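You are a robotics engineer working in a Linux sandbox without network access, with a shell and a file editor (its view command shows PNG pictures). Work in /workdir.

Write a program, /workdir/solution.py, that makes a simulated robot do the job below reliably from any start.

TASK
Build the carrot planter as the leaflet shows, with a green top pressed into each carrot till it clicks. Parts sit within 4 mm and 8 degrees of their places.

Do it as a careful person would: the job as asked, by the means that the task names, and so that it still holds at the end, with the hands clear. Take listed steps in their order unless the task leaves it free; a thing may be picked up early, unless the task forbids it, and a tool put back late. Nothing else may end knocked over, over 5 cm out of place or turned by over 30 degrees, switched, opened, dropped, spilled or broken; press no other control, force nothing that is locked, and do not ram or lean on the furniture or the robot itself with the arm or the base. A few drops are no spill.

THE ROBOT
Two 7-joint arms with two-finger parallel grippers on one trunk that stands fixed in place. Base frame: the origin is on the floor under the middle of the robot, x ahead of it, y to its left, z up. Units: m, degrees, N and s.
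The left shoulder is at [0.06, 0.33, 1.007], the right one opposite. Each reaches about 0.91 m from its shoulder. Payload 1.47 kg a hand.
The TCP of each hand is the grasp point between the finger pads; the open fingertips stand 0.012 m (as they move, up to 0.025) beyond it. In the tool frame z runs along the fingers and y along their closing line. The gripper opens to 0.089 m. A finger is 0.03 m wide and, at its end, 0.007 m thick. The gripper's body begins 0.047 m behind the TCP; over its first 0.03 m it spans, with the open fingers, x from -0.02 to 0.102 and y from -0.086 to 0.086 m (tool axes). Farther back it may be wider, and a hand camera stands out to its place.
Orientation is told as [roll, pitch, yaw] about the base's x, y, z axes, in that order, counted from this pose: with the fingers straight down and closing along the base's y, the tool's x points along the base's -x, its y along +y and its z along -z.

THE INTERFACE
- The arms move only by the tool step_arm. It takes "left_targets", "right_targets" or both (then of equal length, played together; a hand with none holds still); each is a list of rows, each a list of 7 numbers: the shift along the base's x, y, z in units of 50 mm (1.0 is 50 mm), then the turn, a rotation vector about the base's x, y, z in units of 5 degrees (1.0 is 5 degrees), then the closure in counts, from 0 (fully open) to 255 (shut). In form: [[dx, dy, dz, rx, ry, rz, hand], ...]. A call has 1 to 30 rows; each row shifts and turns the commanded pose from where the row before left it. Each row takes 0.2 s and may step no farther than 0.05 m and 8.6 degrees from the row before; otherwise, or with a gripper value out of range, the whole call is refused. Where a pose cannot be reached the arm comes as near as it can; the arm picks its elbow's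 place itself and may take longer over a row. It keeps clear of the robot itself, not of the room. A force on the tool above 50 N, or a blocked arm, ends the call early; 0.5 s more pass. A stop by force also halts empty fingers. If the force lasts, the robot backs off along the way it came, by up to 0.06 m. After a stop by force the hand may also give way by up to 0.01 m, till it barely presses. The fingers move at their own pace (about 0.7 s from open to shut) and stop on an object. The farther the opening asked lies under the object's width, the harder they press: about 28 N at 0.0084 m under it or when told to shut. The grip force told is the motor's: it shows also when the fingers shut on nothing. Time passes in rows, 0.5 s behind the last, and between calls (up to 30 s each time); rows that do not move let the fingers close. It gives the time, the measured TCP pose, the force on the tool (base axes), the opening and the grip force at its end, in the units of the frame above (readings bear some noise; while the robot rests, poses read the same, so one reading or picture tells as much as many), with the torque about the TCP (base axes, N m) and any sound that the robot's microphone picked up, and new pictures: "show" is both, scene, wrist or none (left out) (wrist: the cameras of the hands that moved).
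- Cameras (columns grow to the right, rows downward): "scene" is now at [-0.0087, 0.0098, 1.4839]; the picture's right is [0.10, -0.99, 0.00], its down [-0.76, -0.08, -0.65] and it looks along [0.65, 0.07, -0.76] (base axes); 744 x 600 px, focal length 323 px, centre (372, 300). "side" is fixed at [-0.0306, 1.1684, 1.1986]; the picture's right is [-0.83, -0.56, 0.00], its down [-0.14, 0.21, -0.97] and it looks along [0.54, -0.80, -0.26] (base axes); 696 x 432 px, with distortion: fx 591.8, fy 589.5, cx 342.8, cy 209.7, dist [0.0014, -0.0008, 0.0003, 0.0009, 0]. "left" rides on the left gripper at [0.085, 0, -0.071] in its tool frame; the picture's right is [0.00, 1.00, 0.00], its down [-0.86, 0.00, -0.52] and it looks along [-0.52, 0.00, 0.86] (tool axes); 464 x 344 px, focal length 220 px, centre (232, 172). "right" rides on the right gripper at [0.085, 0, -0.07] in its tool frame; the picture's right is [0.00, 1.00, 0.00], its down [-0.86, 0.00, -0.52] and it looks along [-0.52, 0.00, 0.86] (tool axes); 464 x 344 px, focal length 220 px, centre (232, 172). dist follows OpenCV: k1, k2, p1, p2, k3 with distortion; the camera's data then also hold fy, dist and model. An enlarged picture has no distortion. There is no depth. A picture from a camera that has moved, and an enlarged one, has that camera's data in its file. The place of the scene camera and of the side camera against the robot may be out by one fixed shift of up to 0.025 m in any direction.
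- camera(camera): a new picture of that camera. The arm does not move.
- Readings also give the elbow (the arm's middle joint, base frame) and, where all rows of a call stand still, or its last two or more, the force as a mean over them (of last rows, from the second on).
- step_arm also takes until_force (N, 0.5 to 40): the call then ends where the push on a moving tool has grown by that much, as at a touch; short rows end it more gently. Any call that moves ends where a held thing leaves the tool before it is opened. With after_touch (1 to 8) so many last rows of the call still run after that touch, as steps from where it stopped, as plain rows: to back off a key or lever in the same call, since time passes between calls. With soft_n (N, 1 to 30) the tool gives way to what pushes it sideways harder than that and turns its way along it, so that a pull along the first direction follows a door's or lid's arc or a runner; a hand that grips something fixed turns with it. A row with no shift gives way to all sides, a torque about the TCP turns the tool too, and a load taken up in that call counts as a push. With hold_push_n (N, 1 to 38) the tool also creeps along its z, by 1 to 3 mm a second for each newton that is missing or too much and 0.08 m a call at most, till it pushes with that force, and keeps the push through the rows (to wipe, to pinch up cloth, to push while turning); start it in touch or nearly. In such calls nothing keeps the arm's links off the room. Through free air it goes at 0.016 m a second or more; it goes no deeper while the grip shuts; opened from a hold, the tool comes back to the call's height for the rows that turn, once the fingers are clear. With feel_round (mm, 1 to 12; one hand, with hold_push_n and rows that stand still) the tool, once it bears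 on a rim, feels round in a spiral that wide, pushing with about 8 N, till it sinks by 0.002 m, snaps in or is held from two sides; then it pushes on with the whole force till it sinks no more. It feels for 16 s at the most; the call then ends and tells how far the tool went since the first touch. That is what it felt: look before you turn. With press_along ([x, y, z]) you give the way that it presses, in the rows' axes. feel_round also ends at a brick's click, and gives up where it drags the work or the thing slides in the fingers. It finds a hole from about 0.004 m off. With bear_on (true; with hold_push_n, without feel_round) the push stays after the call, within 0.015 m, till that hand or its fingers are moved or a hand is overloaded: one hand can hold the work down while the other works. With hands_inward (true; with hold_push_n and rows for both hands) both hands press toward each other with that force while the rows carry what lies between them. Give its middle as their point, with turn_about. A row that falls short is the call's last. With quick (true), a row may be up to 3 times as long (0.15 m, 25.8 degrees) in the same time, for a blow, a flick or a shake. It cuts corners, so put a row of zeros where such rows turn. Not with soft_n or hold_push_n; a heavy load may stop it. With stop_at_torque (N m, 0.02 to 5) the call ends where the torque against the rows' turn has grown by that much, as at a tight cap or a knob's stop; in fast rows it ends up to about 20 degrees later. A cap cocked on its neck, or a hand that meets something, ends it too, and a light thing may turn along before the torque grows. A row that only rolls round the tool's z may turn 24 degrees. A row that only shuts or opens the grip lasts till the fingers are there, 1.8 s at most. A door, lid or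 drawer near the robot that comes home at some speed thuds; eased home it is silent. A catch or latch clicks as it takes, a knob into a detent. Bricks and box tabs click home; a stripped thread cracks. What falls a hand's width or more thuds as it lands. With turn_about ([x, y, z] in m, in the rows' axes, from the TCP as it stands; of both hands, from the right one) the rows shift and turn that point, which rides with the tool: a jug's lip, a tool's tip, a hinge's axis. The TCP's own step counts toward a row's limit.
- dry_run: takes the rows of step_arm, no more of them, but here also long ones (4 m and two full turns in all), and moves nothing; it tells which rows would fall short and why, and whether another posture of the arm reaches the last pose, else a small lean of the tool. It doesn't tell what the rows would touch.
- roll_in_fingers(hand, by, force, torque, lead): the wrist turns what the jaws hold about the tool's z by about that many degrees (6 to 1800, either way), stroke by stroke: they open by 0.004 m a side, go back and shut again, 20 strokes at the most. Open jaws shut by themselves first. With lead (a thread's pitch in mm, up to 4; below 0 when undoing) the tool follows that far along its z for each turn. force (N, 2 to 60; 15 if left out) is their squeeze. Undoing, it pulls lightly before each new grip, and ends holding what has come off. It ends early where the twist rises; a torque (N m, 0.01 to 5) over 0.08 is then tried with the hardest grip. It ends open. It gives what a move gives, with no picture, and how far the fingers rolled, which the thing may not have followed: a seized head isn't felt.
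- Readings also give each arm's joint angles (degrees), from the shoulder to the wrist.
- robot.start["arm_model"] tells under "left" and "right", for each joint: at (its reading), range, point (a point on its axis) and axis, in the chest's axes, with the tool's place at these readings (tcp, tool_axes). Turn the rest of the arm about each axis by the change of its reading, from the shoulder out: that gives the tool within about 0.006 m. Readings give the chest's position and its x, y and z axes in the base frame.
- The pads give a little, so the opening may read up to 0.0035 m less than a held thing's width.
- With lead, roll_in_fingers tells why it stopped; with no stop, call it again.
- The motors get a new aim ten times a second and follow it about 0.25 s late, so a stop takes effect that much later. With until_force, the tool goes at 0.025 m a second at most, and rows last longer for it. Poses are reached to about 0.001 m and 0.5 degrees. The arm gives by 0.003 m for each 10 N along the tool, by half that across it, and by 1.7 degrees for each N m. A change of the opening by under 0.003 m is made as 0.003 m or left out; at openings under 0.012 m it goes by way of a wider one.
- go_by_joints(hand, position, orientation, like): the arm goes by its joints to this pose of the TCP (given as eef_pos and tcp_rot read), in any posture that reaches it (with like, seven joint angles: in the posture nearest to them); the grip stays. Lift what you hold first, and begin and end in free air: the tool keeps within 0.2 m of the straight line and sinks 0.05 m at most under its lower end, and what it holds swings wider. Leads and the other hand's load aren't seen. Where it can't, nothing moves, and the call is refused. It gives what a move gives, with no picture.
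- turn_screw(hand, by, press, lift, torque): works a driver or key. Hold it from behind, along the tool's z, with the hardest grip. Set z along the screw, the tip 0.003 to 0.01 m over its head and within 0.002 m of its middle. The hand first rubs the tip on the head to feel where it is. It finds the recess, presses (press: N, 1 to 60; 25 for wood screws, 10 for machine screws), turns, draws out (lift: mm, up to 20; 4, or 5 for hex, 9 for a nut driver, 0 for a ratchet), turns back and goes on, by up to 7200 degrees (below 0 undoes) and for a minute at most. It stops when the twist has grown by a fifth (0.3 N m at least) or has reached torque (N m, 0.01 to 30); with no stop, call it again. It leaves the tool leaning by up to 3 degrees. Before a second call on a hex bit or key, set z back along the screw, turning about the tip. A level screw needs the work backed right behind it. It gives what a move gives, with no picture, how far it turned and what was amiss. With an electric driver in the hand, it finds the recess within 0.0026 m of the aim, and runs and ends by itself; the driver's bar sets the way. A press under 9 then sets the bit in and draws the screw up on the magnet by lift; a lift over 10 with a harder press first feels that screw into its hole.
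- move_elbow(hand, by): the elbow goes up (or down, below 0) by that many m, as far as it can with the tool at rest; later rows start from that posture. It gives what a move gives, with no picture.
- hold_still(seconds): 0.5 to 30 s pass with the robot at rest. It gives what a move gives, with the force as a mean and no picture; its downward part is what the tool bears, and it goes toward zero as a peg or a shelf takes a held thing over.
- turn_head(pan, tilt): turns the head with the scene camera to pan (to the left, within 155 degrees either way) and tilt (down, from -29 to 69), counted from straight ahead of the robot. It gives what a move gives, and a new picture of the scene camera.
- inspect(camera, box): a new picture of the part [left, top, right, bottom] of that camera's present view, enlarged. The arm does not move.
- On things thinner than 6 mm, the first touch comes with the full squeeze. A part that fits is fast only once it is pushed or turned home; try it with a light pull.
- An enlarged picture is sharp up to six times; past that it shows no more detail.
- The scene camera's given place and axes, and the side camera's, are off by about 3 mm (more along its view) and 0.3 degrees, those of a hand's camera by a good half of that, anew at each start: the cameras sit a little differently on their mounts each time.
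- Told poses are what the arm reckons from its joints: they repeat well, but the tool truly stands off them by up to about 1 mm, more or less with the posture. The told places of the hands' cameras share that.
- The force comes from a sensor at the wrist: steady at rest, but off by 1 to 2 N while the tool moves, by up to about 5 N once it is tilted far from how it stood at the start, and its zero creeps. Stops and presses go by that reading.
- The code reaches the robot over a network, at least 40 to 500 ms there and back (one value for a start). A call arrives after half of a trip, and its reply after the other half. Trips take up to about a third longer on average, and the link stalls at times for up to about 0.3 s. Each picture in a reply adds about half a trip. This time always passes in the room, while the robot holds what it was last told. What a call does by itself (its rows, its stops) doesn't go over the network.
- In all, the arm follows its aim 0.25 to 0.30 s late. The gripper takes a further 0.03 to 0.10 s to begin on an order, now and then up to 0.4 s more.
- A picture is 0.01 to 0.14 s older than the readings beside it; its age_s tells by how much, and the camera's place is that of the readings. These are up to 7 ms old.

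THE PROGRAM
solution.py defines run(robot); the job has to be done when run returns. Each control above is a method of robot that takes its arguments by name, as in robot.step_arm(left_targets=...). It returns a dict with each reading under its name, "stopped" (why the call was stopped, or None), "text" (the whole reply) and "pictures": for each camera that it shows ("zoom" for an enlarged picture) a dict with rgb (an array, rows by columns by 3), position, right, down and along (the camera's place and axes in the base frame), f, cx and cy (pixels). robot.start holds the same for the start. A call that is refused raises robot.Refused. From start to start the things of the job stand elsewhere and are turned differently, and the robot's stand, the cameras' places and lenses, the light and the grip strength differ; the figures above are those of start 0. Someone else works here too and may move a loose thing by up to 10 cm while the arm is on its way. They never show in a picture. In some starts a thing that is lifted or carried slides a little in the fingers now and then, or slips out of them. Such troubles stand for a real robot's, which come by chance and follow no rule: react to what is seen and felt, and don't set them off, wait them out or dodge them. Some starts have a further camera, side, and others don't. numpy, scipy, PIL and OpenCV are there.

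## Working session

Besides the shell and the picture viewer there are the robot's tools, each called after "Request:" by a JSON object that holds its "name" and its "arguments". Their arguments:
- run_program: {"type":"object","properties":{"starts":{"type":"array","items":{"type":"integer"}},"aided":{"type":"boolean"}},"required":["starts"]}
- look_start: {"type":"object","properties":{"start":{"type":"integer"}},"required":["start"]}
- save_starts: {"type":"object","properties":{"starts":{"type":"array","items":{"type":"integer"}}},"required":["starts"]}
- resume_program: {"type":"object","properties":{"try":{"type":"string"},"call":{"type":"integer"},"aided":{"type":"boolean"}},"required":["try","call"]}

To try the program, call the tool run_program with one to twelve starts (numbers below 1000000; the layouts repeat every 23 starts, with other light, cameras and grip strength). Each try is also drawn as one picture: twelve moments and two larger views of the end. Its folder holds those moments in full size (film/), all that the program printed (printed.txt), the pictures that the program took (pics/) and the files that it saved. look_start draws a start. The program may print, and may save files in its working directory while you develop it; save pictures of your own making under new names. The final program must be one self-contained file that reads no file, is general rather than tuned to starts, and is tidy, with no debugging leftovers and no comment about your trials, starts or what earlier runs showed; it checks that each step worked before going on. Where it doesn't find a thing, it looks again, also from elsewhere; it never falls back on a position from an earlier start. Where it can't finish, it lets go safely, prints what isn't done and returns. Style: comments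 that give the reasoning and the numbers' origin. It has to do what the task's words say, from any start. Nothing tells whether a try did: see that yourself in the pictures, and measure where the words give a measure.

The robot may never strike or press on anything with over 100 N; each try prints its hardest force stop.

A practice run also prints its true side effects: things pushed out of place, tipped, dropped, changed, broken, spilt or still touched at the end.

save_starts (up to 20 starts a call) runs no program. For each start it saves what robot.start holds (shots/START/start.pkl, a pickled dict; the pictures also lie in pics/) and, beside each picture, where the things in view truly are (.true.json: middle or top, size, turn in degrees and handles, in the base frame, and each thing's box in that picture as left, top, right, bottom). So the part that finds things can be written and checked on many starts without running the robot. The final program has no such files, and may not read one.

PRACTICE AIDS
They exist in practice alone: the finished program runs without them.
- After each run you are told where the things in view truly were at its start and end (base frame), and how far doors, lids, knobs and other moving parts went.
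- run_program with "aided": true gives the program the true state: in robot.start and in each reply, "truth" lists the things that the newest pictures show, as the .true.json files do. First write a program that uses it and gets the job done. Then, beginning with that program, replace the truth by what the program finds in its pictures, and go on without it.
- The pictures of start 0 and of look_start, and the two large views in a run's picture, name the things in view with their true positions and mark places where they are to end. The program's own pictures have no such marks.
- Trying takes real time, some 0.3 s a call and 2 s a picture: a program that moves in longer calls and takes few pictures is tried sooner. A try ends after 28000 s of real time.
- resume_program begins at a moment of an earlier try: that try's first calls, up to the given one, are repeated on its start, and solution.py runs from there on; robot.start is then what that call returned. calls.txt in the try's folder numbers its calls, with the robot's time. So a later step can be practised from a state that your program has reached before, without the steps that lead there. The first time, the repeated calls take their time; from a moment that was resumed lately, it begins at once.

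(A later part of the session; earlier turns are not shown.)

View /workdir/runs/023_start5/film.png

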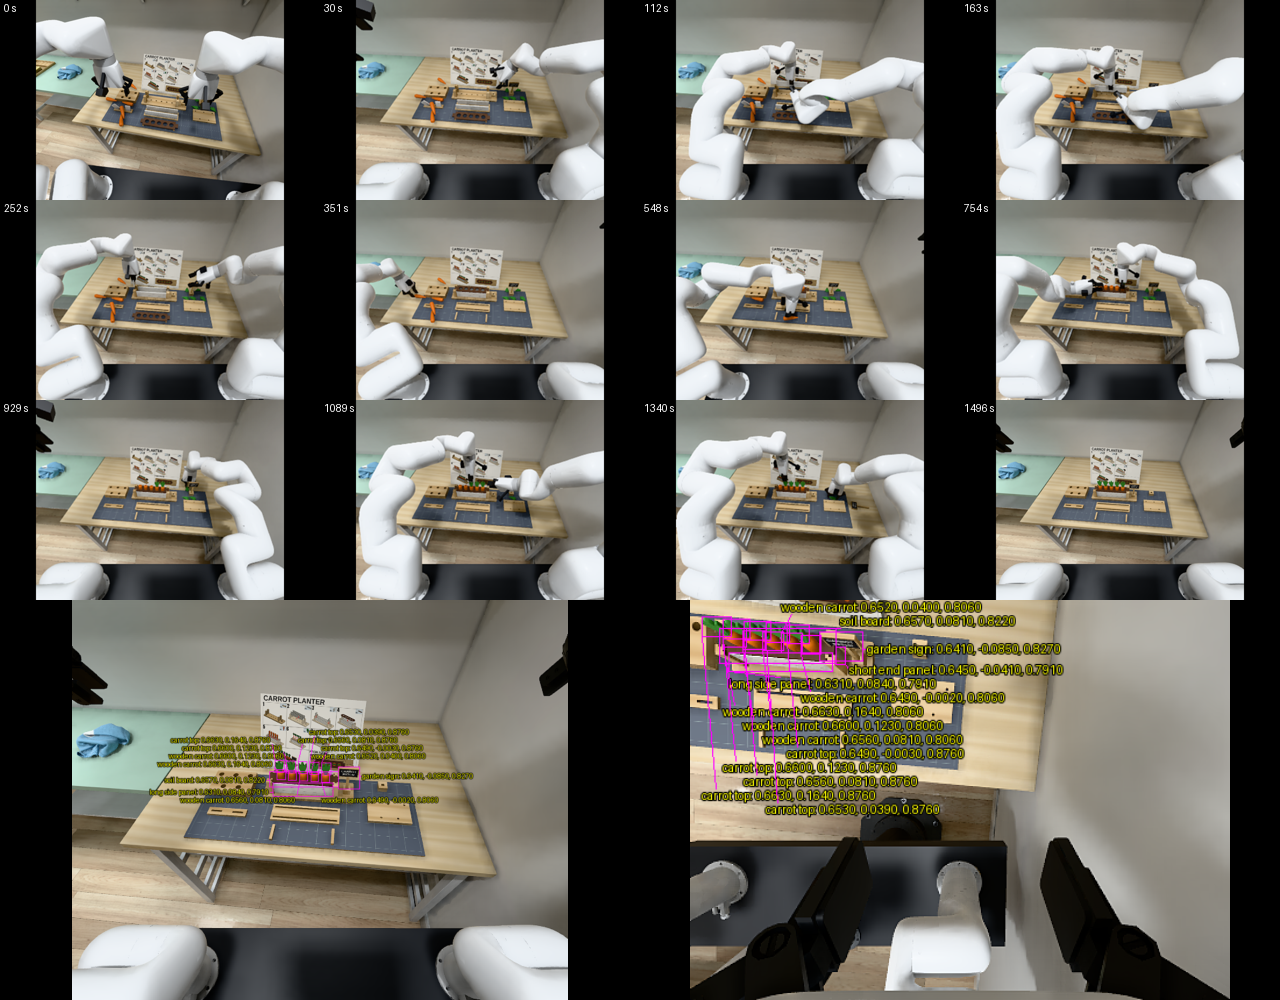

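```bash
cd /workdir && wc -l src/* && cat build.sh && cat dev/d2.py dev/drv_common.py
```

```text
   148 src/10_geometry.py
   141 src/20_arm.py
   226 src/30_models.py
   378 src/40_vision.py
   321 src/50_rig.py
    99 src/55_find.py
   356 src/60_plan.py
   328 src/70_job.py
  1997 total
#!/bin/sh
# build.sh [driver]: joins src/*.py into dev/sol.py, and into solution.py (with a test driver if given)
cd /workdir; cat src/*.py > dev/sol.py
if [ "$1" = "-" ]; then exit; fi
cat dev/sol.py "$@" > solution.py
_run = run
_init = Rig.__init__
def init(self, *a): _init(self, *a); RIG[0] = self
Rig.__init__ = init
def run(robot):
    try:
        if RESUME: build(restore(robot, *RESUME), UNSURE)
        else: _run(robot)
    except Exception: print(traceback.format_exc()[-900:])
    finally:
        save()
        print(" " * 1990)
UNSURE = False
LIMIT = 1500
RESUME = None

_stock = take_stock; STOCKS = [0]
def take_stock(*a):
    STOCKS[0] += 1
    if STOCKS[0] > 7: raise RuntimeError("limit")
    _stock(*a)


# ---- development driver
import pickle, time, traceback
np.set_printoptions(precision=2, suppress=True, linewidth=200)
LOG = []; LAST = [None]
_call = Rig.call
def call(self, control, **kw):
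    t = time.time()
    try: r = _call(self, control, **kw)
    except Setback as e:
        if "no way" not in str(e): print("REFUSED", len(LOG) + 1, e)
        LOG.append((control, kw, {}, 0))
        raise
    for p in (r.get("pictures") or {}).values(): LAST[0] = p
    LOG.append((control, kw, {k: v for k, v in r.items() if k != "pictures"}, time.time() - t))
    if r.get("stopped") and "as much as was asked" not in r["stopped"]: print("STOP", len(LOG), control, r["stopped"])
    known = ("t:", "left", "right", "chest", "head pan", "stops so", "stopped", "hardest")
    extra = [l for l in r["text"].split("\n") if not l.startswith(known)] if "left_eef_pos" in r else []
    if extra: print("   TEXT", len(LOG), extra)
    return r
Rig.call = call
VIEWS = []
_photo = Rig.photograph
def photograph(self, camera, *a, **k):
    v = _photo(self, camera, *a, **k)
    v.number = len(LOG)
    VIEWS.append(dict(n=len(LOG), camera=camera, T=v.T, picture=dict(LAST[0], rgb=cv2.imencode(".jpg", np.asarray(LAST[0]["rgb"], np.uint8)[..., ::-1], [cv2.IMWRITE_JPEG_QUALITY, 96, cv2.IMWRITE_JPEG_SAMPLING_FACTOR, cv2.IMWRITE_JPEG_SAMPLING_FACTOR_444])[1].tobytes()), robot_solids=v.cover, balance=self.calibration.balance(camera), base=self.calibration.base.copy(), mounts=dict(self.calibration.mounts),
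                      parts=[(p.kind.name, p.T) for p in self.parts], tools={h: self.tool(h) for h in HANDS}))
    return v
Rig.photograph = photograph
def save():
    pickle.dump((LOG, VIEWS), open("log.pkl", "wb"))
    pickle.dump(STATES, open("states.pkl", "wb"))
    print("calls", len(LOG), "real in calls", round(sum(l[3] for l in LOG)), "cpu", round(time.process_time()))
RIG = [None]
NAMES = {'carrot top': TOP, 'long side panel': SIDE_PANEL, 'short end panel': END_PANEL, 'soil board': SOIL, 'garden sign': SIGN, 'wooden carrot': CARROT}
def say(*a): print(f"  [{len(LOG)}]", *[round(float(x), 2) if isinstance(x, float) else x for x in a])
def true_of(kind, T):
    best = None
    for l in LOG[::-1][:3]:
        th = l[2].get("truth") or []
        for t in (th["things"] if isinstance(th, dict) else th):
            if NAMES.get(t["name"]) is kind:
                d = apply(T, kind.middle) - apply(RIG[0].calibration.base, 1000 * np.array(t["centre"]))
                if best is None or np.linalg.norm(d) < np.linalg.norm(best[0]): best = d, t.get("tilt")
    return best if best and np.linalg.norm(best[0]) < 40 else ""
def note(what, part, T, share):
    say(what, part.kind.name, T[:3, 3].round(1), f"tilt {angle(T[:3, 2], EZ):.1f} share {share:.2f} moved", (T[:3, 3] - part.T[:3, 3]).round(1), Rotation.from_matrix(T[:3, :3] @ part.T[:3, :3].T).as_rotvec(degrees=True).round(1), "err", *true_of(part.kind, T))
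def desc(m):
    if isinstance(m, Shove): return f"SHOVE {m.part.kind.name} {m.part.middle.round()} by {m.stroke.round()} t{angle(m.start[:3,2],-EZ):.0f} turn {difference(m.goal,m.part.T)[1]:.0f} c{m.cost:.0f}"
    pk = m.part.T @ m.turn @ m.grasp; pt = m.goal @ m.grasp; pad = apply(inv(m.grasp), m.pinch.spot)
    return "ASIDE " * (m.place is None) + f"{m.part.kind.name} {m.part.middle.round()} {m.hand[0]} w{m.pinch.width:.0f} d{fingertip(m.pinch.width)-pad[2]:.1f} o{pad[0]:.0f} tilt {angle(pk[:3,2],-EZ):.0f}>{angle(pt[:3,2],-EZ):.0f} az{np.degrees(np.arctan2(pt[1,2],pt[0,2])):.0f} slide {m.slide:.0f} cost {m.cost:.1f}"
STATES = {}
KINDS = {k.name: k for k in NAMES.values()}
def snapshot(rig):
    import copy
    STATES[len(LOG)] = copy.deepcopy(dict(cal=vars(rig.calibration), parts=[dict(vars(p), kind=p.kind.name) for p in rig.parts], room=rig.room, aims=rig.aims, closure=rig.closure,
        held={h: (rig.parts.index(p), s) for h, (p, s) in rig.held.items()}))
    STATES["lenses"] = rig.lenses
    if len(LOG) > LIMIT and not rig.held: raise RuntimeError("limit")
def restore(robot, run, n):
    S = pickle.load(open(f"/workdir/runs/{run}/states.pkl", "rb")); s = S[n]
    parts = []
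    for d in s["parts"]:
        parts.append(Part(KINDS[d["kind"]], None)); vars(parts[-1]).update(dict(d, kind=KINDS[d["kind"]]))
    for p in parts:
        if p.place is not None: p.place = min(PLACES[p.kind], key=lambda T: difference(T, p.place)[0])
    robot.start["pictures"] = S["lenses"]
    if "left_eef_pos" not in robot.start: robot.start.update({k: v for k, v in robot.hold_still(seconds=0.5).items() if k != "pictures"}); n += 1
    rig = RIG[0] = Rig(robot, parts)
    vars(rig.calibration).update(s["cal"]); rig.aims, rig.closure = s["aims"], s["closure"]
    rig.room = s["room"] if "room" in s else np.concatenate([ROOM, placed(pickle.load(open("/workdir/dev/leaflets.pkl", "rb"))[2], LEAFLET)])
    rig.held = {h: (parts[i], seat) for h, (i, seat) in s["held"].items()}
    LOG.extend([("old", {}, {}, 0)] * n)
    return rig
```

```bash
cd /workdir && cat src/50_rig.py
```

```text
# ----------------------------------------------------------------------------------------------------------
# Moving and looking
# ----------------------------------------------------------------------------------------------------------

class Setback(Exception):
    """Something went wrong that a fresh look and another try may mend."""


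class Part:
    """One part: its pose T (None while unknown), and its place in the planter once it is built in."""

    def __init__(self, kind, T):
        self.kind, self.T, self.place = kind, T, None
        self.tries, self.clicked = 0, False

    @property
    def solids(self):
        return placed(self.T, self.kind.solids)

    @property
    def middle(self):
        return apply(self.T, self.kind.middle)


class Rig:
    """The robot among the parts. All poses that go in and out are in the kit's frame."""

    def __init__(self, robot, parts):
        self.robot, self.readings, self.parts = robot, robot.start, parts
        self.calibration, self.room = Calibration(), ROOM
        # What the hands were last told, in the base frame: rows count from there and not from where they are.
        self.aims, self.closure = {hand: self.told(hand) for hand in HANDS}, dict.fromkeys(HANDS, 0)
        # For a hand that holds a part: the part, and its pose in the tool's frame.
        self.held = {}
        self.snapped, self.lenses = False, dict(robot.start["pictures"])

    def call(self, control, **arguments):
        try:
            reply = getattr(self.robot, control)(**arguments)
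        except self.robot.Refused as refusal:
            raise Setback(f"{control} was refused: {refusal}") from None
        if "left_eef_pos" in reply:
            self.readings = reply
            self.snapped |= any(sound in reply["text"].partition("heard:")[2] for sound in ("snap", "click"))
            for hand, (part, seat) in self.held.items():
                part.T = self.tool(hand) @ seat
                if self.opening(hand) < EMPTY or "left the tool" in (reply["stopped"] or ""):
                    self.held, self.aims, part.T = {}, {side: self.told(side) for side in HANDS}, None
                    raise Setback(f"the {part.kind.name} has left the fingers")
        return reply

    def told(self, hand):
        R = Rotation.from_euler("xyz", self.readings[hand + "_tcp_rot"], degrees=True).as_matrix() @ FINGERS_DOWN
        return pose(1000 * np.array(self.readings[hand + "_eef_pos"]), R)

    def tool(self, hand):
        return self.calibration.base @ self.told(hand)

    def aim(self, hand):
        return self.calibration.base @ self.aims[hand]

    def joints(self, hand):
        return np.array(self.readings[hand + "_joint angles"], float)

    def opening(self, hand):
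        return 1000 * self.readings[hand + "_opening"]

    def force(self, hand):
        return self.calibration.base[:3, :3] @ self.readings[hand + "_ft_force"]

    def frames(self, hand, joints):
        return self.calibration.base @ link_frames(hand, joints)

    def body(self, hand, joints=None):
        """The solids of an arm with its hand, as it stands or at the given joint angles."""
        frames = self.frames(hand, self.joints(hand) if joints is None else joints)
        return np.concatenate([arm_solids(hand, frames), placed(self.calibration.base, COLUMN[hand]),
                               placed(self.tool(hand) if joints is None else frames[4],
                                      hand_solids(self.opening(hand)))])

    def occupant(self, place):
        return next((part for part in self.parts if part.place is place), None)

    def others(self, *left_out):
        return [part.solids for part in self.parts if part.T is not None and part not in left_out]

    def scenery(self, *left_out):
        """All solids but the arms and the given parts."""
        return np.concatenate([KIT.solids, self.room, placed(self.calibration.base, TRUNK), *self.others(*left_out)])

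    def clearance(self, hand, joints, obstacles, carried=None):
        """How far the arm, and the solids that it carries, stay from the obstacles and from the arm itself."""
        frames = self.frames(hand, joints)
        links = arm_solids(hand, frames)
        column = np.broadcast_to(placed(self.calibration.base, COLUMN[hand]), links[:, :1].shape)
        inner = placed(inv(frames[4]), np.concatenate([column, links[:, :7]], 1))
        least = np.minimum(gaps(links, obstacles, 50) - 10, gaps(inner, hand_solids(60), 40))
        if carried is not None:
            least = np.minimum(least, gaps(placed(frames[4], carried), obstacles, 30))
        return least

    def posture(self, hand, way, obstacles, near):
        """The cheapest joint angles for a row of tool poses that are to be passed in straight lines, and the cost."""
        chain, cost = [], 0.0
        for T in way:
            family = postures(hand, inv(self.calibration.base) @ T)
            if not len(family):
                return None, np.inf
            if chain:
                jumps = np.linalg.norm(chain[-1][:, None] - family, axis=2)
                cost = cost + np.where(jumps.min(1) > 60, np.inf, (jumps.min(1) / 30) ** 2)
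                chain.append(family[jumps.argmin(1)])
            else:
                chain.append(evenly(family, 50))
        chain = np.array(chain)
        spare = np.minimum(chain - JOINT_LOW, JOINT_HIGH - chain).min(0)
        clear = self.clearance(hand, chain.reshape(-1, 7), obstacles).reshape(len(way), -1).min(0)
        # A high elbow stays off the table, and one on its own side out of the scene camera's view.
        _, outward, up = ((link_frames(hand, chain[0])[1][:, :3, 3] - SHOULDER[hand]) * np.sign(SHOULDER[hand])).T
        cost = (cost + 3 * np.sum(ramp(spare, 22, 0) ** 2, 1) + np.where(clear < 5, np.inf, 4 * ramp(clear, 35, 5))
                + 2 * ramp(up, 150, -100) + 2 * ramp(outward, -50, -220) + np.linalg.norm(chain[0] - near, axis=1) / 120)
        # To bend the wrist backward, the arm has to pass close by a singular posture.
        cost += 2 * ramp(chain[0, :, 5], 25, 5)
        return chain[:, cost.argmin()], cost.min()

    def route(self, hand, goal):
        """Joint angles to pass on the way to the goal: the shortest free path through ever more random stops."""
        part, seat = self.held.get(hand, (None, None))
        obstacles = np.concatenate([self.scenery(part), self.body(OTHER[hand])])
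        carried = np.concatenate([hand_solids(self.opening(hand))] + ([placed(seat, part.kind.solids)] if part else []))
        ends = np.array([self.joints(hand), goal])
        at_ends, tools = self.clearance(hand, ends, obstacles, carried), self.frames(hand, ends)[4]
        if at_ends[1] < 1:
            return None

        def free(joints):
            # The ends may be tight; away from them the margin grows.
            margin = np.min(at_ends - 2 + 0.5 * np.abs(joints[:, None] - ends).max(2), 1).clip(max=22)
            x, y, z = self.frames(hand, joints)[4][:, :3, 3].T
            # A part is carried low and over the table, so that it comes to no harm if it should slip.
            low = (x > min(-230, tools[:, 0, 3].min() - 8)) & (np.abs(y) < 600) & (z < tools[:, 2, 3].max() + 110)
            return (self.clearance(hand, joints, obstacles, carried) >= margin) & (low | (part is None))

        def stop(scatter):
            share = np.clip(RANDOM.uniform(-0.2, 1.2), 0, 1)
            joints = ends[0] + share * (ends[1] - ends[0]) + RANDOM.normal(0, scatter, 7)
            T = self.frames(hand, joints)[4]
            T[:3, 3] = (tools[0] + share * (tools[1] - tools[0]))[:3, 3] + RANDOM.normal(0, 2 * scatter, 3)
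            family = postures(hand, inv(self.calibration.base) @ raised(T, RANDOM.uniform(0, 100 + 2 * scatter)))
            return family[np.argsort(np.linalg.norm(family - joints, axis=1))[:1]]

        stops, passable = ends, {}
        for scatter in (3, 10, 20, 35, 50, 70):
            lengths = np.linalg.norm(stops[:, None] - stops, axis=2)
            lengths += 25 + lengths ** 2 / 500
            while len(passable) < 8 * len(stops):
                for (i, j), verdict in passable.items():
                    lengths[i, j] = lengths[j, i] = lengths[i, j] * verdict
                previous, path = dijkstra(lengths, indices=1, return_predecessors=True)[1], [0]
                while previous[path[-1]] >= 0:
                    path.append(previous[path[-1]])
                if len(path) == 1:
                    break
                for i, j in itertools.pairwise(path):
                    if (i, j) not in passable:
                        line = np.linspace(stops[i], stops[j], int(np.abs(stops[i] - stops[j]).max() / 2) + 3)
                        passable[i, j] = free(line[2::6]).all() and free(line).all()
                    if not passable[i, j]:
                        break
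                else:
                    return stops[path[1:]]
            more = np.vstack([ends] + [stop(scatter) for _ in range(40)])
            stops = np.vstack([stops, more[2:][free(more)[2:]]])
        return None

    def swing(self, hand, goal):
        """Goes straight in the joints, in parts where go_by_joints would bulge too far or refuses the whole."""
        start = self.joints(hand)
        tools = link_frames(hand, np.linspace(start, goal, 9))[4]
        points, reply = tools[:, :3, 3], None
        if (np.linalg.norm(points - np.linspace(points[0], points[-1], 9), axis=1).max() < 150
                and points[:, 2].min() > points[::8, 2].min() - 35):
            euler = Rotation.from_matrix(tools[-1, :3, :3] @ FINGERS_DOWN).as_euler("xyz", degrees=True)
            try:
                reply = self.call("go_by_joints", hand=hand, position=(points[-1] / 1000).tolist(),
                                  orientation=euler.tolist(), like=goal.tolist())
            except Setback:
                if np.abs(goal - start).max() < 8:
                    raise
        if reply is None:
            self.swing(hand, start + RANDOM.uniform(0.4, 0.6) * (goal - start))
            self.swing(hand, goal)
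        elif reply["stopped"]:
            self.aims[hand] = self.told(hand)
            raise Setback(f"the {hand} arm was stopped: {reply['stopped']}")
        else:
            self.aims[hand] = tools[-1]

    def follow(self, hand, goal):
        """Goes to the joint angles through free air, if there is a way."""
        path = self.route(hand, goal) if np.abs(goal - self.joints(hand)).max() > 0.3 else []
        for joints in [] if path is None else path:
            self.swing(hand, joints)
        return path is not None

    def travel(self, hand, goal):
        """The same, with the other arm making way if it has to."""
        if not (self.follow(hand, goal) or self.rest(OTHER[hand]) and self.follow(hand, goal)):
            raise Setback(f"the {hand} arm finds no free way")

    def rest(self, hand):
        """Folds an arm up over its shoulder, out of the other's way and of the scene camera's view."""
        if np.abs(self.joints(hand)[:6] - REST).max() < 8:
            return True
        rolls = sorted((-90, 0, 90), key=lambda roll: abs(roll - self.joints(hand)[6]))
        return any(self.follow(hand, np.append(REST, roll)) for roll in rolls)

    def make_room(self, hand, chain):
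        """Takes the other arm away if it stands near any of the postures that this one is about to take."""
        if self.clearance(hand, chain, self.body(OTHER[hand]), hand_solids(FULL_OPENING)).min() < 29:
            self.rest(OTHER[hand])

    def glide(self, hand, T, pace=20.0, **options):
        """Moves the tool straight to T, by `pace` in each row of 0.2 s. Tells whether it got there unstopped."""
        start, end = self.aims[hand], inv(self.calibration.base) @ T
        shift = end[:3, 3] - start[:3, 3]
        turn = Rotation.from_matrix(end[:3, :3] @ start[:3, :3].T).as_rotvec(degrees=True)
        count = min(30, int(max(np.linalg.norm(shift) / pace, np.linalg.norm(turn) / min(pace, 6))) + 1)
        # The robot rounds each row to 0.1 mm, which must not add up.
        steps = np.diff(np.round(np.linspace(0, shift, count + 1), 1), axis=0)
        rows = [[*(step / 50).tolist(), *(turn / count / 5).tolist(), self.closure[hand]] for step in steps]
        stopped = self.call("step_arm", **{hand + "_targets": rows}, **options)["stopped"]
        if stopped:
            share = np.clip((self.told(hand) - start)[:3, 3] @ shift / (shift @ shift + 1e-6), 0, 1)
            end = pose(start[:3, 3] + share * shift, self.told(hand)[:3, :3] if turn @ turn > 1 else end[:3, :3])
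        self.aims[hand] = end
        return not stopped

    def lower(self, hand, by, pace, **options):
        return self.glide(hand, raised(self.aim(hand), -by), pace, **options)

    def trim(self, hand, T, points):
        """Brings some points of the tool's frame right over or under the spots that the pose T gives them.

        The arm only moves in steps of 1 mm and half a degree, but a mix of both moves the points finer.
        """
        now, goal, aim = self.told(hand), inv(self.calibration.base) @ T, self.aims[hand]
        turns = Rotation.from_rotvec(list(itertools.product((0, -0.5, 0.5, -1, 1), repeat=3)), degrees=True)
        misses = apply(goal, points) - now[:3, 3] - points @ now[:3, :3].T @ turns.inv().as_matrix()
        shifts = np.round(misses.mean(1))
        slants = np.degrees((turns * Rotation.from_matrix(now[:3, :3] @ goal[:3, :3].T)).magnitude())
        costs = np.linalg.norm((misses - shifts[:, None]) * (1, 1, 0.3), axis=2).max(1) + 0.15 * slants
        best = costs.argmin()
        if shifts[0, :2].any() or costs[0] > costs[best] + 0.15:
            self.glide(hand, self.calibration.base @ pose(aim[:3, 3] + shifts[best], turns[best].as_matrix() @ aim[:3, :3]))

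    def jaws(self, hand, opening):
        self.closure[hand] = int(round(255 * np.clip(1 - opening / FULL_OPENING, 0, 1)))
        self.call("step_arm", **{hand + "_targets": [[0] * 6 + [self.closure[hand]]]})

    def view(self, camera, picture):
        return View(picture, self.calibration.camera_pose(camera, picture),
                    np.concatenate([self.room, *map(self.body, HANDS)]), self.calibration.balance(camera))

    def outlook(self, camera):
        """A view from where the camera is now, good for its geometry only: the picture in it is an old one."""
        view = self.view(camera, self.lenses[camera])
        if camera in HANDS:
            view.T = self.tool(camera) @ CAMERA_ON_HAND @ self.calibration.mounts[camera]
        return view

    def photograph(self, camera, points=None, learn=False):
        """A new view, registered on the kit; enlarged about the points, if any are given."""
        if points is None:
            picture = self.call("camera", camera=camera)["pictures"][camera]
        else:
            outlook = self.outlook(camera)
            pixels, scale = outlook.project(points)
            # Some of the surroundings come along, for their edges tell where the camera is.
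            margin = 35 * np.median(scale)
            low, high = (np.clip(corner, 0, outlook.size) for corner in (pixels.min(0) - margin, pixels.max(0) + margin))
            half = outlook.size / 2 * max(1 / 6, *((high - low) / outlook.size))
            centre = np.clip((low + high) / 2, half, outlook.size - half)
            corners = np.round([*(centre - half), *(centre + half)]).astype(int).tolist()
            picture = self.call("inspect", camera=camera, box=corners)["pictures"]["zoom"]
        view = self.view(camera, picture)
        self.calibration.register(camera, view, self.scenery(), learn)
        return view

    def aim_camera(self, hand, points, distance, dislike, left_out=()):
        """Brings a hand's camera to where it sees the points, from a direction with little `dislike`."""
        turns = grid(np.arange(0, 360, 12), np.arange(5, 76, 10)).reshape(-1, 2)
        R = rot(EZ, turns[:, 0]) @ rot(EY, turns[:, 1])
        target, outward, scenery = points.mean(0), R[:, :, 2], self.scenery(*left_out)
        obstacles = np.concatenate([scenery, self.body(OTHER[hand])])
        blocked = np.mean([first_hit(point, outward, obstacles) < distance for point in points], 0)
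        # The points are to show above the picture's middle, since the fingers cover its lower part.
        R = R[:, None] @ rot(EZ, np.arange(0, 360, 30)) @ rot(EX, 180 - 12)
        tools = (pose(target + distance * outward[:, None], R) @ inv(CAMERA_ON_HAND)).reshape(-1, 4, 4)
        costs = np.repeat(dislike(outward) + 12 * blocked, R.shape[1]) + RANDOM.random(len(tools))
        costs += 20 * ramp(stretch(hand, inv(self.calibration.base) @ tools), 560, 660) + 20 * (tools[:, 2, 2] > 0.2)
        # Arms that have to cross seldom find a way.
        apart = (tools - self.tool(OTHER[hand]))[:, 1] @ (0, 0, -150, 1) * np.sign(SHOULDER[hand][1])
        costs += 6 * ramp(apart, 100, -50)
        obstacles, order = np.concatenate([self.scenery(), self.body(OTHER[hand])]), np.argsort(costs)[:500]
        order = order[gaps(placed(tools[order], hand_solids(FULL_OPENING)), obstacles, 40) > 35]
        options = []
        for i in order[:30]:
            chain, cost = self.posture(hand, [tools[i]], obstacles, self.joints(hand))
            if cost < np.inf:
                options.append((cost + costs[i], chain[0]))
        for _ in range(3):
            if not options:
                break
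            joints = min(options, key=lambda option: option[0])[1]
            if self.follow(hand, joints):
                return True
            options = [option for option in options if np.linalg.norm(option[1] - joints) > 50]
        return False
```

```bash
cd /workdir && cat src/70_job.py
```

```text
# ----------------------------------------------------------------------------------------------------------
# Taking a part and putting it in
# ----------------------------------------------------------------------------------------------------------

# The wrist's force reading errs by up to 2 N in motion, so this is the lightest touch that can be told.
TOUCH = 2.5
# Holes and grooves catch a part from about 1 mm off. Where the pictures miss twice, spots around are tried.
AROUND = np.vstack([np.zeros((2, 3)), circle(0, 0, 1.2, 0, 6)[[0, 3, 1, 4, 2, 5]], circle(0, 0, 2.2, 0, 6)[:, [1, 0, 2]]])


def settle(rig, hand, T):
    if not rig.glide(hand, T, 5, until_force=8):
        raise Setback(f"the {hand} hand met something")


def go_to(rig, hand, chain, opening):
    """Takes a hand, with its jaws set, to the first of some postures."""
    rig.make_room(hand, chain)
    rig.jaws(hand, opening)
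    rig.travel(hand, chain[0])


def look_again(rig, hand, part):
    """A last close look before a part is touched, since someone may have moved it."""
    points = apply(part.T, part.kind.points)
    expected = raised(part.T, max(0, np.max(ground(points, -3) - points[:, 2])))
    if not recognise(rig, part, look_at(rig, (hand, "scene"), points), spread((2, 2, 0.5), (1, 1, 4)), expected):
        raise Setback(f"the {part.kind.name} is not where it was")


def look_after(rig, hand, part, expected):
    """Finds how a part has come to lie that the hand has just left."""
    views = look_at(rig, (hand, "scene"), apply(expected, part.kind.points))
    part.T = search(part.kind, views, rig.others(part), expected)
    if part.T is None:
        raise Setback(f"the {part.kind.name} isn't seen where it was left")
    note("laid", part, part.T, 1); say("   off", np.round(difference(part.T, expected), 1))


def shove(rig, move):
    """Nudges a part out of a corner with the shut fingertips. A part this light slides with well under 5 N."""
    part, hand, planned, tip = move.part, move.hand, move.part.T, apply(move.start, fingertip(0) * EZ)
    go_to(rig, hand, move.chain, 0)
    look_again(rig, hand, part)
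    start = pose((apply(part.T @ inv(planned), tip) - tip) * (1, 1, 0)) @ move.start
    settle(rig, hand, backed(start, 35))
    rig.glide(hand, start, 1.6, until_force=TOUCH)
    say("short by", (inv(start) @ rig.tool(hand))[:3, 3].round(1), rig.force(hand).round(1))
    if difference(rig.tool(hand), start)[0] < 3:
        say("stroke", rig.glide(hand, pose(move.stroke) @ start, 2.5, until_force=5), rig.force(hand).round(1))
    settle(rig, hand, backed(pose(-5 * unit(move.stroke)) @ rig.aim(hand), APPROACH))
    look_after(rig, hand, part, move.goal)


def take(rig, move):
    """Grasps and lifts the part. Returns False, with nothing touched, if a closer look calls for another grasp."""
    part, hand, pinch = move.part, move.hand, move.pinch
    go_to(rig, hand, np.vstack(move.chains), pinch.width + 2 * pinch.play)
    look_again(rig, hand, part)
    lying = levelled(part) @ move.turn
    # The grasp may shift a little on the pads if the hand has more room so, or has met something.
    shifts = np.array(list(itertools.product((0, -1.5, 1.5), (0, -0.7, 0.7, -1.4, 1.4), (0, -1))))
    tools = lying @ move.grasp @ pose(shifts)
    costs = tightness(tools, pinch.width, pinch.play, rig.scenery(part)) + np.abs(shifts) @ (0.6, 0.9, 1.2)
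    if costs.min() == np.inf:
        return False
    settle(rig, hand, backed(tools[costs.argmin()], 30))
    for _ in range(3):
        tool = tools[costs.argmin()]
        settle(rig, hand, backed(tool, 22))
        unloaded = rig.force(hand)
        rig.glide(hand, tool, 1.6, until_force=TOUCH)
        say("short by", (inv(tool) @ rig.tool(hand))[:3, 3].round(1), rig.force(hand).round(1), shifts[costs.argmin()])
        if difference(rig.tool(hand), tool)[0] < 3:
            break
        away = (tools - tool)[:, :2, 3]
        costs += 4 * ramp(np.linalg.norm(away, axis=1), 2, 0.5) - away @ (rig.force(hand) - unloaded)[:2]
    else:
        raise Setback(f"the fingers met something on their way to the {part.kind.name}")
    rig.jaws(hand, 0)
    say("gripped", rig.opening(hand), pinch.width, rig.force(hand).round(1))
    # The pads give by up to 3.5 mm.
    if not max(EMPTY, pinch.width - 4.5) < rig.opening(hand) < pinch.width + 3:
        rig.jaws(hand, pinch.width + 2 * pinch.play)
        raise Setback(f"the jaws haven't closed well on the {part.kind.name}")
    rig.held[hand], rig.snapped, move.origin = (part, inv(rig.tool(hand)) @ lying), False, lying
    if not rig.glide(hand, raised(tool, LIFT), 5, until_force=20):
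        raise Setback(f"the {part.kind.name} is stuck")
    say("lifted", rig.opening(hand))
    if gaps(part.solids, KIT.solids) < 3:
        rig.lower(hand, -30, 5, until_force=20)
    return True


def measure(rig, move, slack):
    """Finds how the part sits in the hand, if it has shifted by about `slack`; else by searching more widely.

    It may slide along the pads and turn about their closing line. Flat faces can't rock between them.
    """
    part, hand = move.part, move.hand
    views = look_at(rig, CAMERAS, apply(part.T, part.kind.points))
    R, pivot, results = np.kron(np.eye(2), rig.tool(hand)[:3, :3]), apply(part.T, move.pinch.spot), []
    for size in (slack, 3 * slack, 7):
        rock = 0.15 if move.pinch.flat else size
        prior = R @ spread((size, 0.5, size), (rock, 2.5 * size, rock)) @ R.T
        results.append(fit(part.kind, part.T, views, rig.scenery(part), prior, pivot))
        if results[-1][2] > 0.65:
            break
    T, _, share = max(results, key=lambda result: result[2])
    note(f"in hand {len(views)}v {len(results)}", part, T, share)
    if share < 0.4:
        raise Setback(f"the {part.kind.name} can't be made out in the hand")
    part.T, rig.held[hand] = T, (part, inv(rig.tool(hand)) @ T)
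    if part.kind is TOP:
        # A carrot stands loosely, so its hole is measured in the same views.
        carrot = rig.occupant(PLACES[CARROT][[place is move.place for place in PLACES[TOP]].index(True)])
        T, _, share = fit(CARROT, carrot.place, views, rig.scenery(carrot), spread((1, 1, 0.5), 0.6))
        say("   crown", apply(T, 100 * EZ).round(1), share)
        if share > 0.5:
            move.goal = pose(apply(T, 100 * EZ) - 10 * EZ, move.goal[:3, :3])


def enter(rig, move, offset):
    """Lowers the part into its place by feel. Returns False if it meets something on the way."""
    part, hand, entry = move.part, move.hand, HANDLING[move.part.kind].entry
    goal, seat = pose(offset) @ move.goal, rig.held[hand][1]
    heights = part.kind.corners @ goal[2, :3]
    foot = part.kind.corners[heights < heights.min() + 0.5]

    def height():
        return (part.T - goal)[2] @ np.append(foot.mean(0), 1)

    rig.trim(hand, raised(goal, entry + 2) @ inv(seat), apply(seat, foot))
    unloaded = rig.force(hand)[2]
    free = rig.lower(hand, height() - entry + 4.5, 0.6, until_force=TOUCH)
    say("ENTER", free, offset[:2].round(1), height() - entry, rig.force(hand)[2] - unloaded)
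    if not free or rig.force(hand)[2] > unloaded + 1.2:
        return False
    # If the hand goes all the way down, it aims a little deeper, in order to feel the bottom.
    for force in (4, 8):
        if height() < move.slide + 6 or rig.glide(hand, raised(goal, move.slide + 4) @ inv(seat), 3, until_force=force):
            rig.glide(hand, raised(goal, move.slide or -3) @ inv(seat), 0.8, until_force=force)
        say("down", height(), move.slide, rig.force(hand).round(1))
        if height() < move.slide + 3.5:
            return True
    return False


def let_go(rig, hand, release):
    """Opens each finger by `release` and draws the hand back."""
    rig.held.clear()
    rig.jaws(hand, rig.opening(hand) + 1 + 2 * release)
    settle(rig, hand, backed(rig.aim(hand), APPROACH))


def put(rig, move):
    """Carries the part to its place and lowers it in, while the free hand watches from the side."""
    part, hand, handling = move.part, move.hand, HANDLING[move.part.kind]
    rig.travel(hand, move.chains[1][2])
    # The hand's own camera tells least about what lies square to the closing line.
    closing, mouth = rig.tool(hand)[:3, 1], move.place[:3, 3] + handling.entry * EZ
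    say("observer", rig.aim_camera(OTHER[hand], mouth + np.outer((3, HOVER), EZ), 260,
                   lambda outward: 6 * (1 - np.abs(outward @ closing)), (part,)))
    measure(rig, move, 2.5)
    snapshot(rig)
    for offset in AROUND:
        for _ in range(3):
            if np.max(difference(inv(rig.held[hand][1]), move.grasp)) > 2.5:
                adapt(rig, move)
                say("adapted", move.slide)
            above = raised(pose(offset) @ move.goal, handling.entry + 3)
            if difference(above, part.T)[1] > 20:
                rig.lower(hand, -10, 5)
                rig.travel(hand, move.chains[1][2])
            rig.glide(hand, above @ inv(rig.held[hand][1]), 4, until_force=4)
            measure(rig, move, 0.8)
            if np.max(difference(above, part.T)) < 2.5:
                break
        if enter(rig, move, offset):
            break
        rig.lower(hand, part.middle[2] - apply(above, part.kind.middle)[2], 5)
    else:
        raise Setback(f"the {part.kind.name} doesn't go in")
    let_go(rig, hand, handling.release)
    part.T = move.goal
    confirm(rig, part, look_at(rig, CAMERAS, apply(part.T, part.kind.points)), move.goal)


def set_down(rig, hand, tool, release):
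    """Lowers the hand toward a pose until the part touches, and lets go."""
    if rig.glide(hand, raised(tool, 12), 5, until_force=4):
        rig.glide(hand, tool, 1.6, until_force=TOUCH)
    let_go(rig, hand, release)


def lay(rig, move):
    """Puts the part down on a free spot and looks how it has come to lie."""
    part, hand = move.part, move.hand
    rig.travel(hand, move.chains[1][2])
    set_down(rig, hand, raised(move.goal @ move.grasp, move.slide), 4)
    look_after(rig, hand, part, move.goal)


def press(rig, top):
    """Takes a top by its faces, which turns it into line, and pushes on its collar with the fingertips."""
    # The jaws must close across the planter, so the hand can only lean along it.
    R = rot(EX, np.arange(-40, 41, 10))[:, None] @ np.array([axes(-EZ, side * EY) for side in (-1, 1)])
    tools, obstacles = backed(top.place @ pose(15.5 * EZ, R.reshape(-1, 3, 3)), fingertip(8)), rig.scenery(top)
    costs, options = tightness(tools, 8, 17, obstacles) + tightness(tools, 8, 0, obstacles), []
    for hand, i in itertools.product(HANDS, np.flatnonzero(costs < np.inf)):
        chain, cost = way_cost(rig, hand, tools[i], 10, 42, obstacles, rig.joints(hand))
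        options.append((costs[i] + cost + top.tries * RANDOM.random(), hand, tools[i], chain))
    cost, hand, tool, chain = min(options, key=lambda option: option[0], default=(np.inf,) * 4)
    if cost == np.inf:
        raise Setback("no hand can press the top")
    say("press", hand, cost, angle(tool[:3, 2], -EZ))
    go_to(rig, hand, chain, 42)
    settle(rig, hand, tool)
    rig.jaws(hand, 0)
    if not 4 < rig.opening(hand) < 11:
        top.T = top.place = None
        raise Setback(f"the jaws shut to {rig.opening(hand):.0f} mm on the top")
    # The arm is springy, so the push grows by a few newtons a step, to beyond the 35 N that a push fit may need.
    # It also bends sideways under the load, which is evened out by giving way to the sideways force.
    unloaded, push = rig.force(hand), np.zeros(3)
    for _ in range(25):
        if rig.snapped or push[2] > 39:
            top.clicked = True
            break
        rig.glide(hand, pose([*(0.3 * push[:2]), -2.5]) @ rig.aim(hand), 1.3)
        push = rig.force(hand) - unloaded
        say("push", rig.opening(hand), (rig.tool(hand) - tool)[:3, 3].round(1), push.round(1))
    rig.glide(hand, pose(np.append(tool[:2, 3], rig.tool(hand)[2, 3]), tool[:3, :3]), 3)
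    let_go(rig, hand, 4)
    confirm(rig, top, look_at(rig, CAMERAS, apply(top.place, TOP.points)), top.place)
    if not top.clicked:
        raise Setback("the top hasn't clicked home")


# ----------------------------------------------------------------------------------------------------------
# The job
# ----------------------------------------------------------------------------------------------------------

def withdraw(rig, hand):
    """Brings a hand out into free air: upward if it holds a part, else opened and the way that has most room."""
    if hand in rig.held:
        for _ in range(5):
            if gaps(rig.held[hand][0].solids, rig.scenery(rig.held[hand][0])) < 12:
                rig.lower(hand, -20, 5, until_force=20)
        return
    if rig.closure[hand] == 255:
        rig.jaws(hand, rig.opening(hand) + 7)
    tool, solids = rig.tool(hand), hand_solids(rig.opening(hand))
    if gaps(placed(tool, solids), rig.scenery()) < 15:
        ways = np.array([np.linspace(tool, end, 6) for end in (backed(tool, APPROACH), raised(tool, APPROACH))])
        rig.glide(hand, ways[gaps(placed(ways, solids), rig.scenery(), 1).sum(1).argmax(), -1], 5, until_force=15)


def free_hands(rig, move):
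    """After a setback: a part that is still held goes back to where it was taken from."""
    for hand in HANDS:
        withdraw(rig, hand)
    if rig.held:
        rig.travel(move.hand, move.chains[0][2])
        set_down(rig, move.hand, move.origin @ inv(rig.held[move.hand][1]), move.pinch.play)


def loose_tops(rig):
    return [part for part in rig.parts if part.kind is TOP and part.place is not None and not part.clicked]


def check_planter(rig):
    """Takes the hands away and looks whether the tops and the sign still stand in their places."""
    for hand in HANDS:
        rig.rest(hand)
    views = [rig.photograph("scene", rectangle(0, -30, 40, 150, 110))]
    for part in rig.parts:
        if part.kind in (TOP, SIGN):
            confirm(rig, part, views, part.T)


def build(rig, unsure=True):
    """Does one step after the other. After any setback it frees the hands and looks at everything afresh."""
    move, setbacks = None, 0
    for _ in range(90):
        try:
            if unsure:
                free_hands(rig, move)
                if setbacks > 16:
                    return
                take_stock(rig, min(setbacks / 3, 1))
                unsure = False
            snapshot(rig)
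            for top in loose_tops(rig):
                top.tries += 1
                press(rig, top)
                snapshot(rig)
            if not open_places(rig):
                check_planter(rig)
                return
            kind = open_places(rig)[0][0]
            move = choose(rig, kind)
            if not move:
                raise Setback(f"no {kind.name} is seen that can be taken")
            print(len(LOG), desc(move), rig.readings["t"])
            move.part.tries += 1
            if isinstance(move, Shove):
                shove(rig, move)
            elif take(rig, move):
                (lay if move.place is None else put)(rig, move)
                move.part.tries -= 1
        except Setback as setback:
            print(f"Setback: {setback}")
            unsure, setbacks = True, setbacks + 1


def run(robot):
    rig = Rig(robot, [Part(kind, pose(SLOTS[kind][i]) if kind in SLOTS else None)
                      for kind, places in PLACES.items() for i in range(len(places))])
    try:
        if find_kit(rig):
            build(rig)
            for hand in HANDS:
                rig.rest(hand)
    except Setback as setback:
        print(f"Setback: {setback}")
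    undone = [f"a {kind.name} to put in" for kind, _ in open_places(rig)] + ["a top to press home"] * len(loose_tops(rig))
    print("Not done: " + ", ".join(undone) if undone else "The planter is built.")
```

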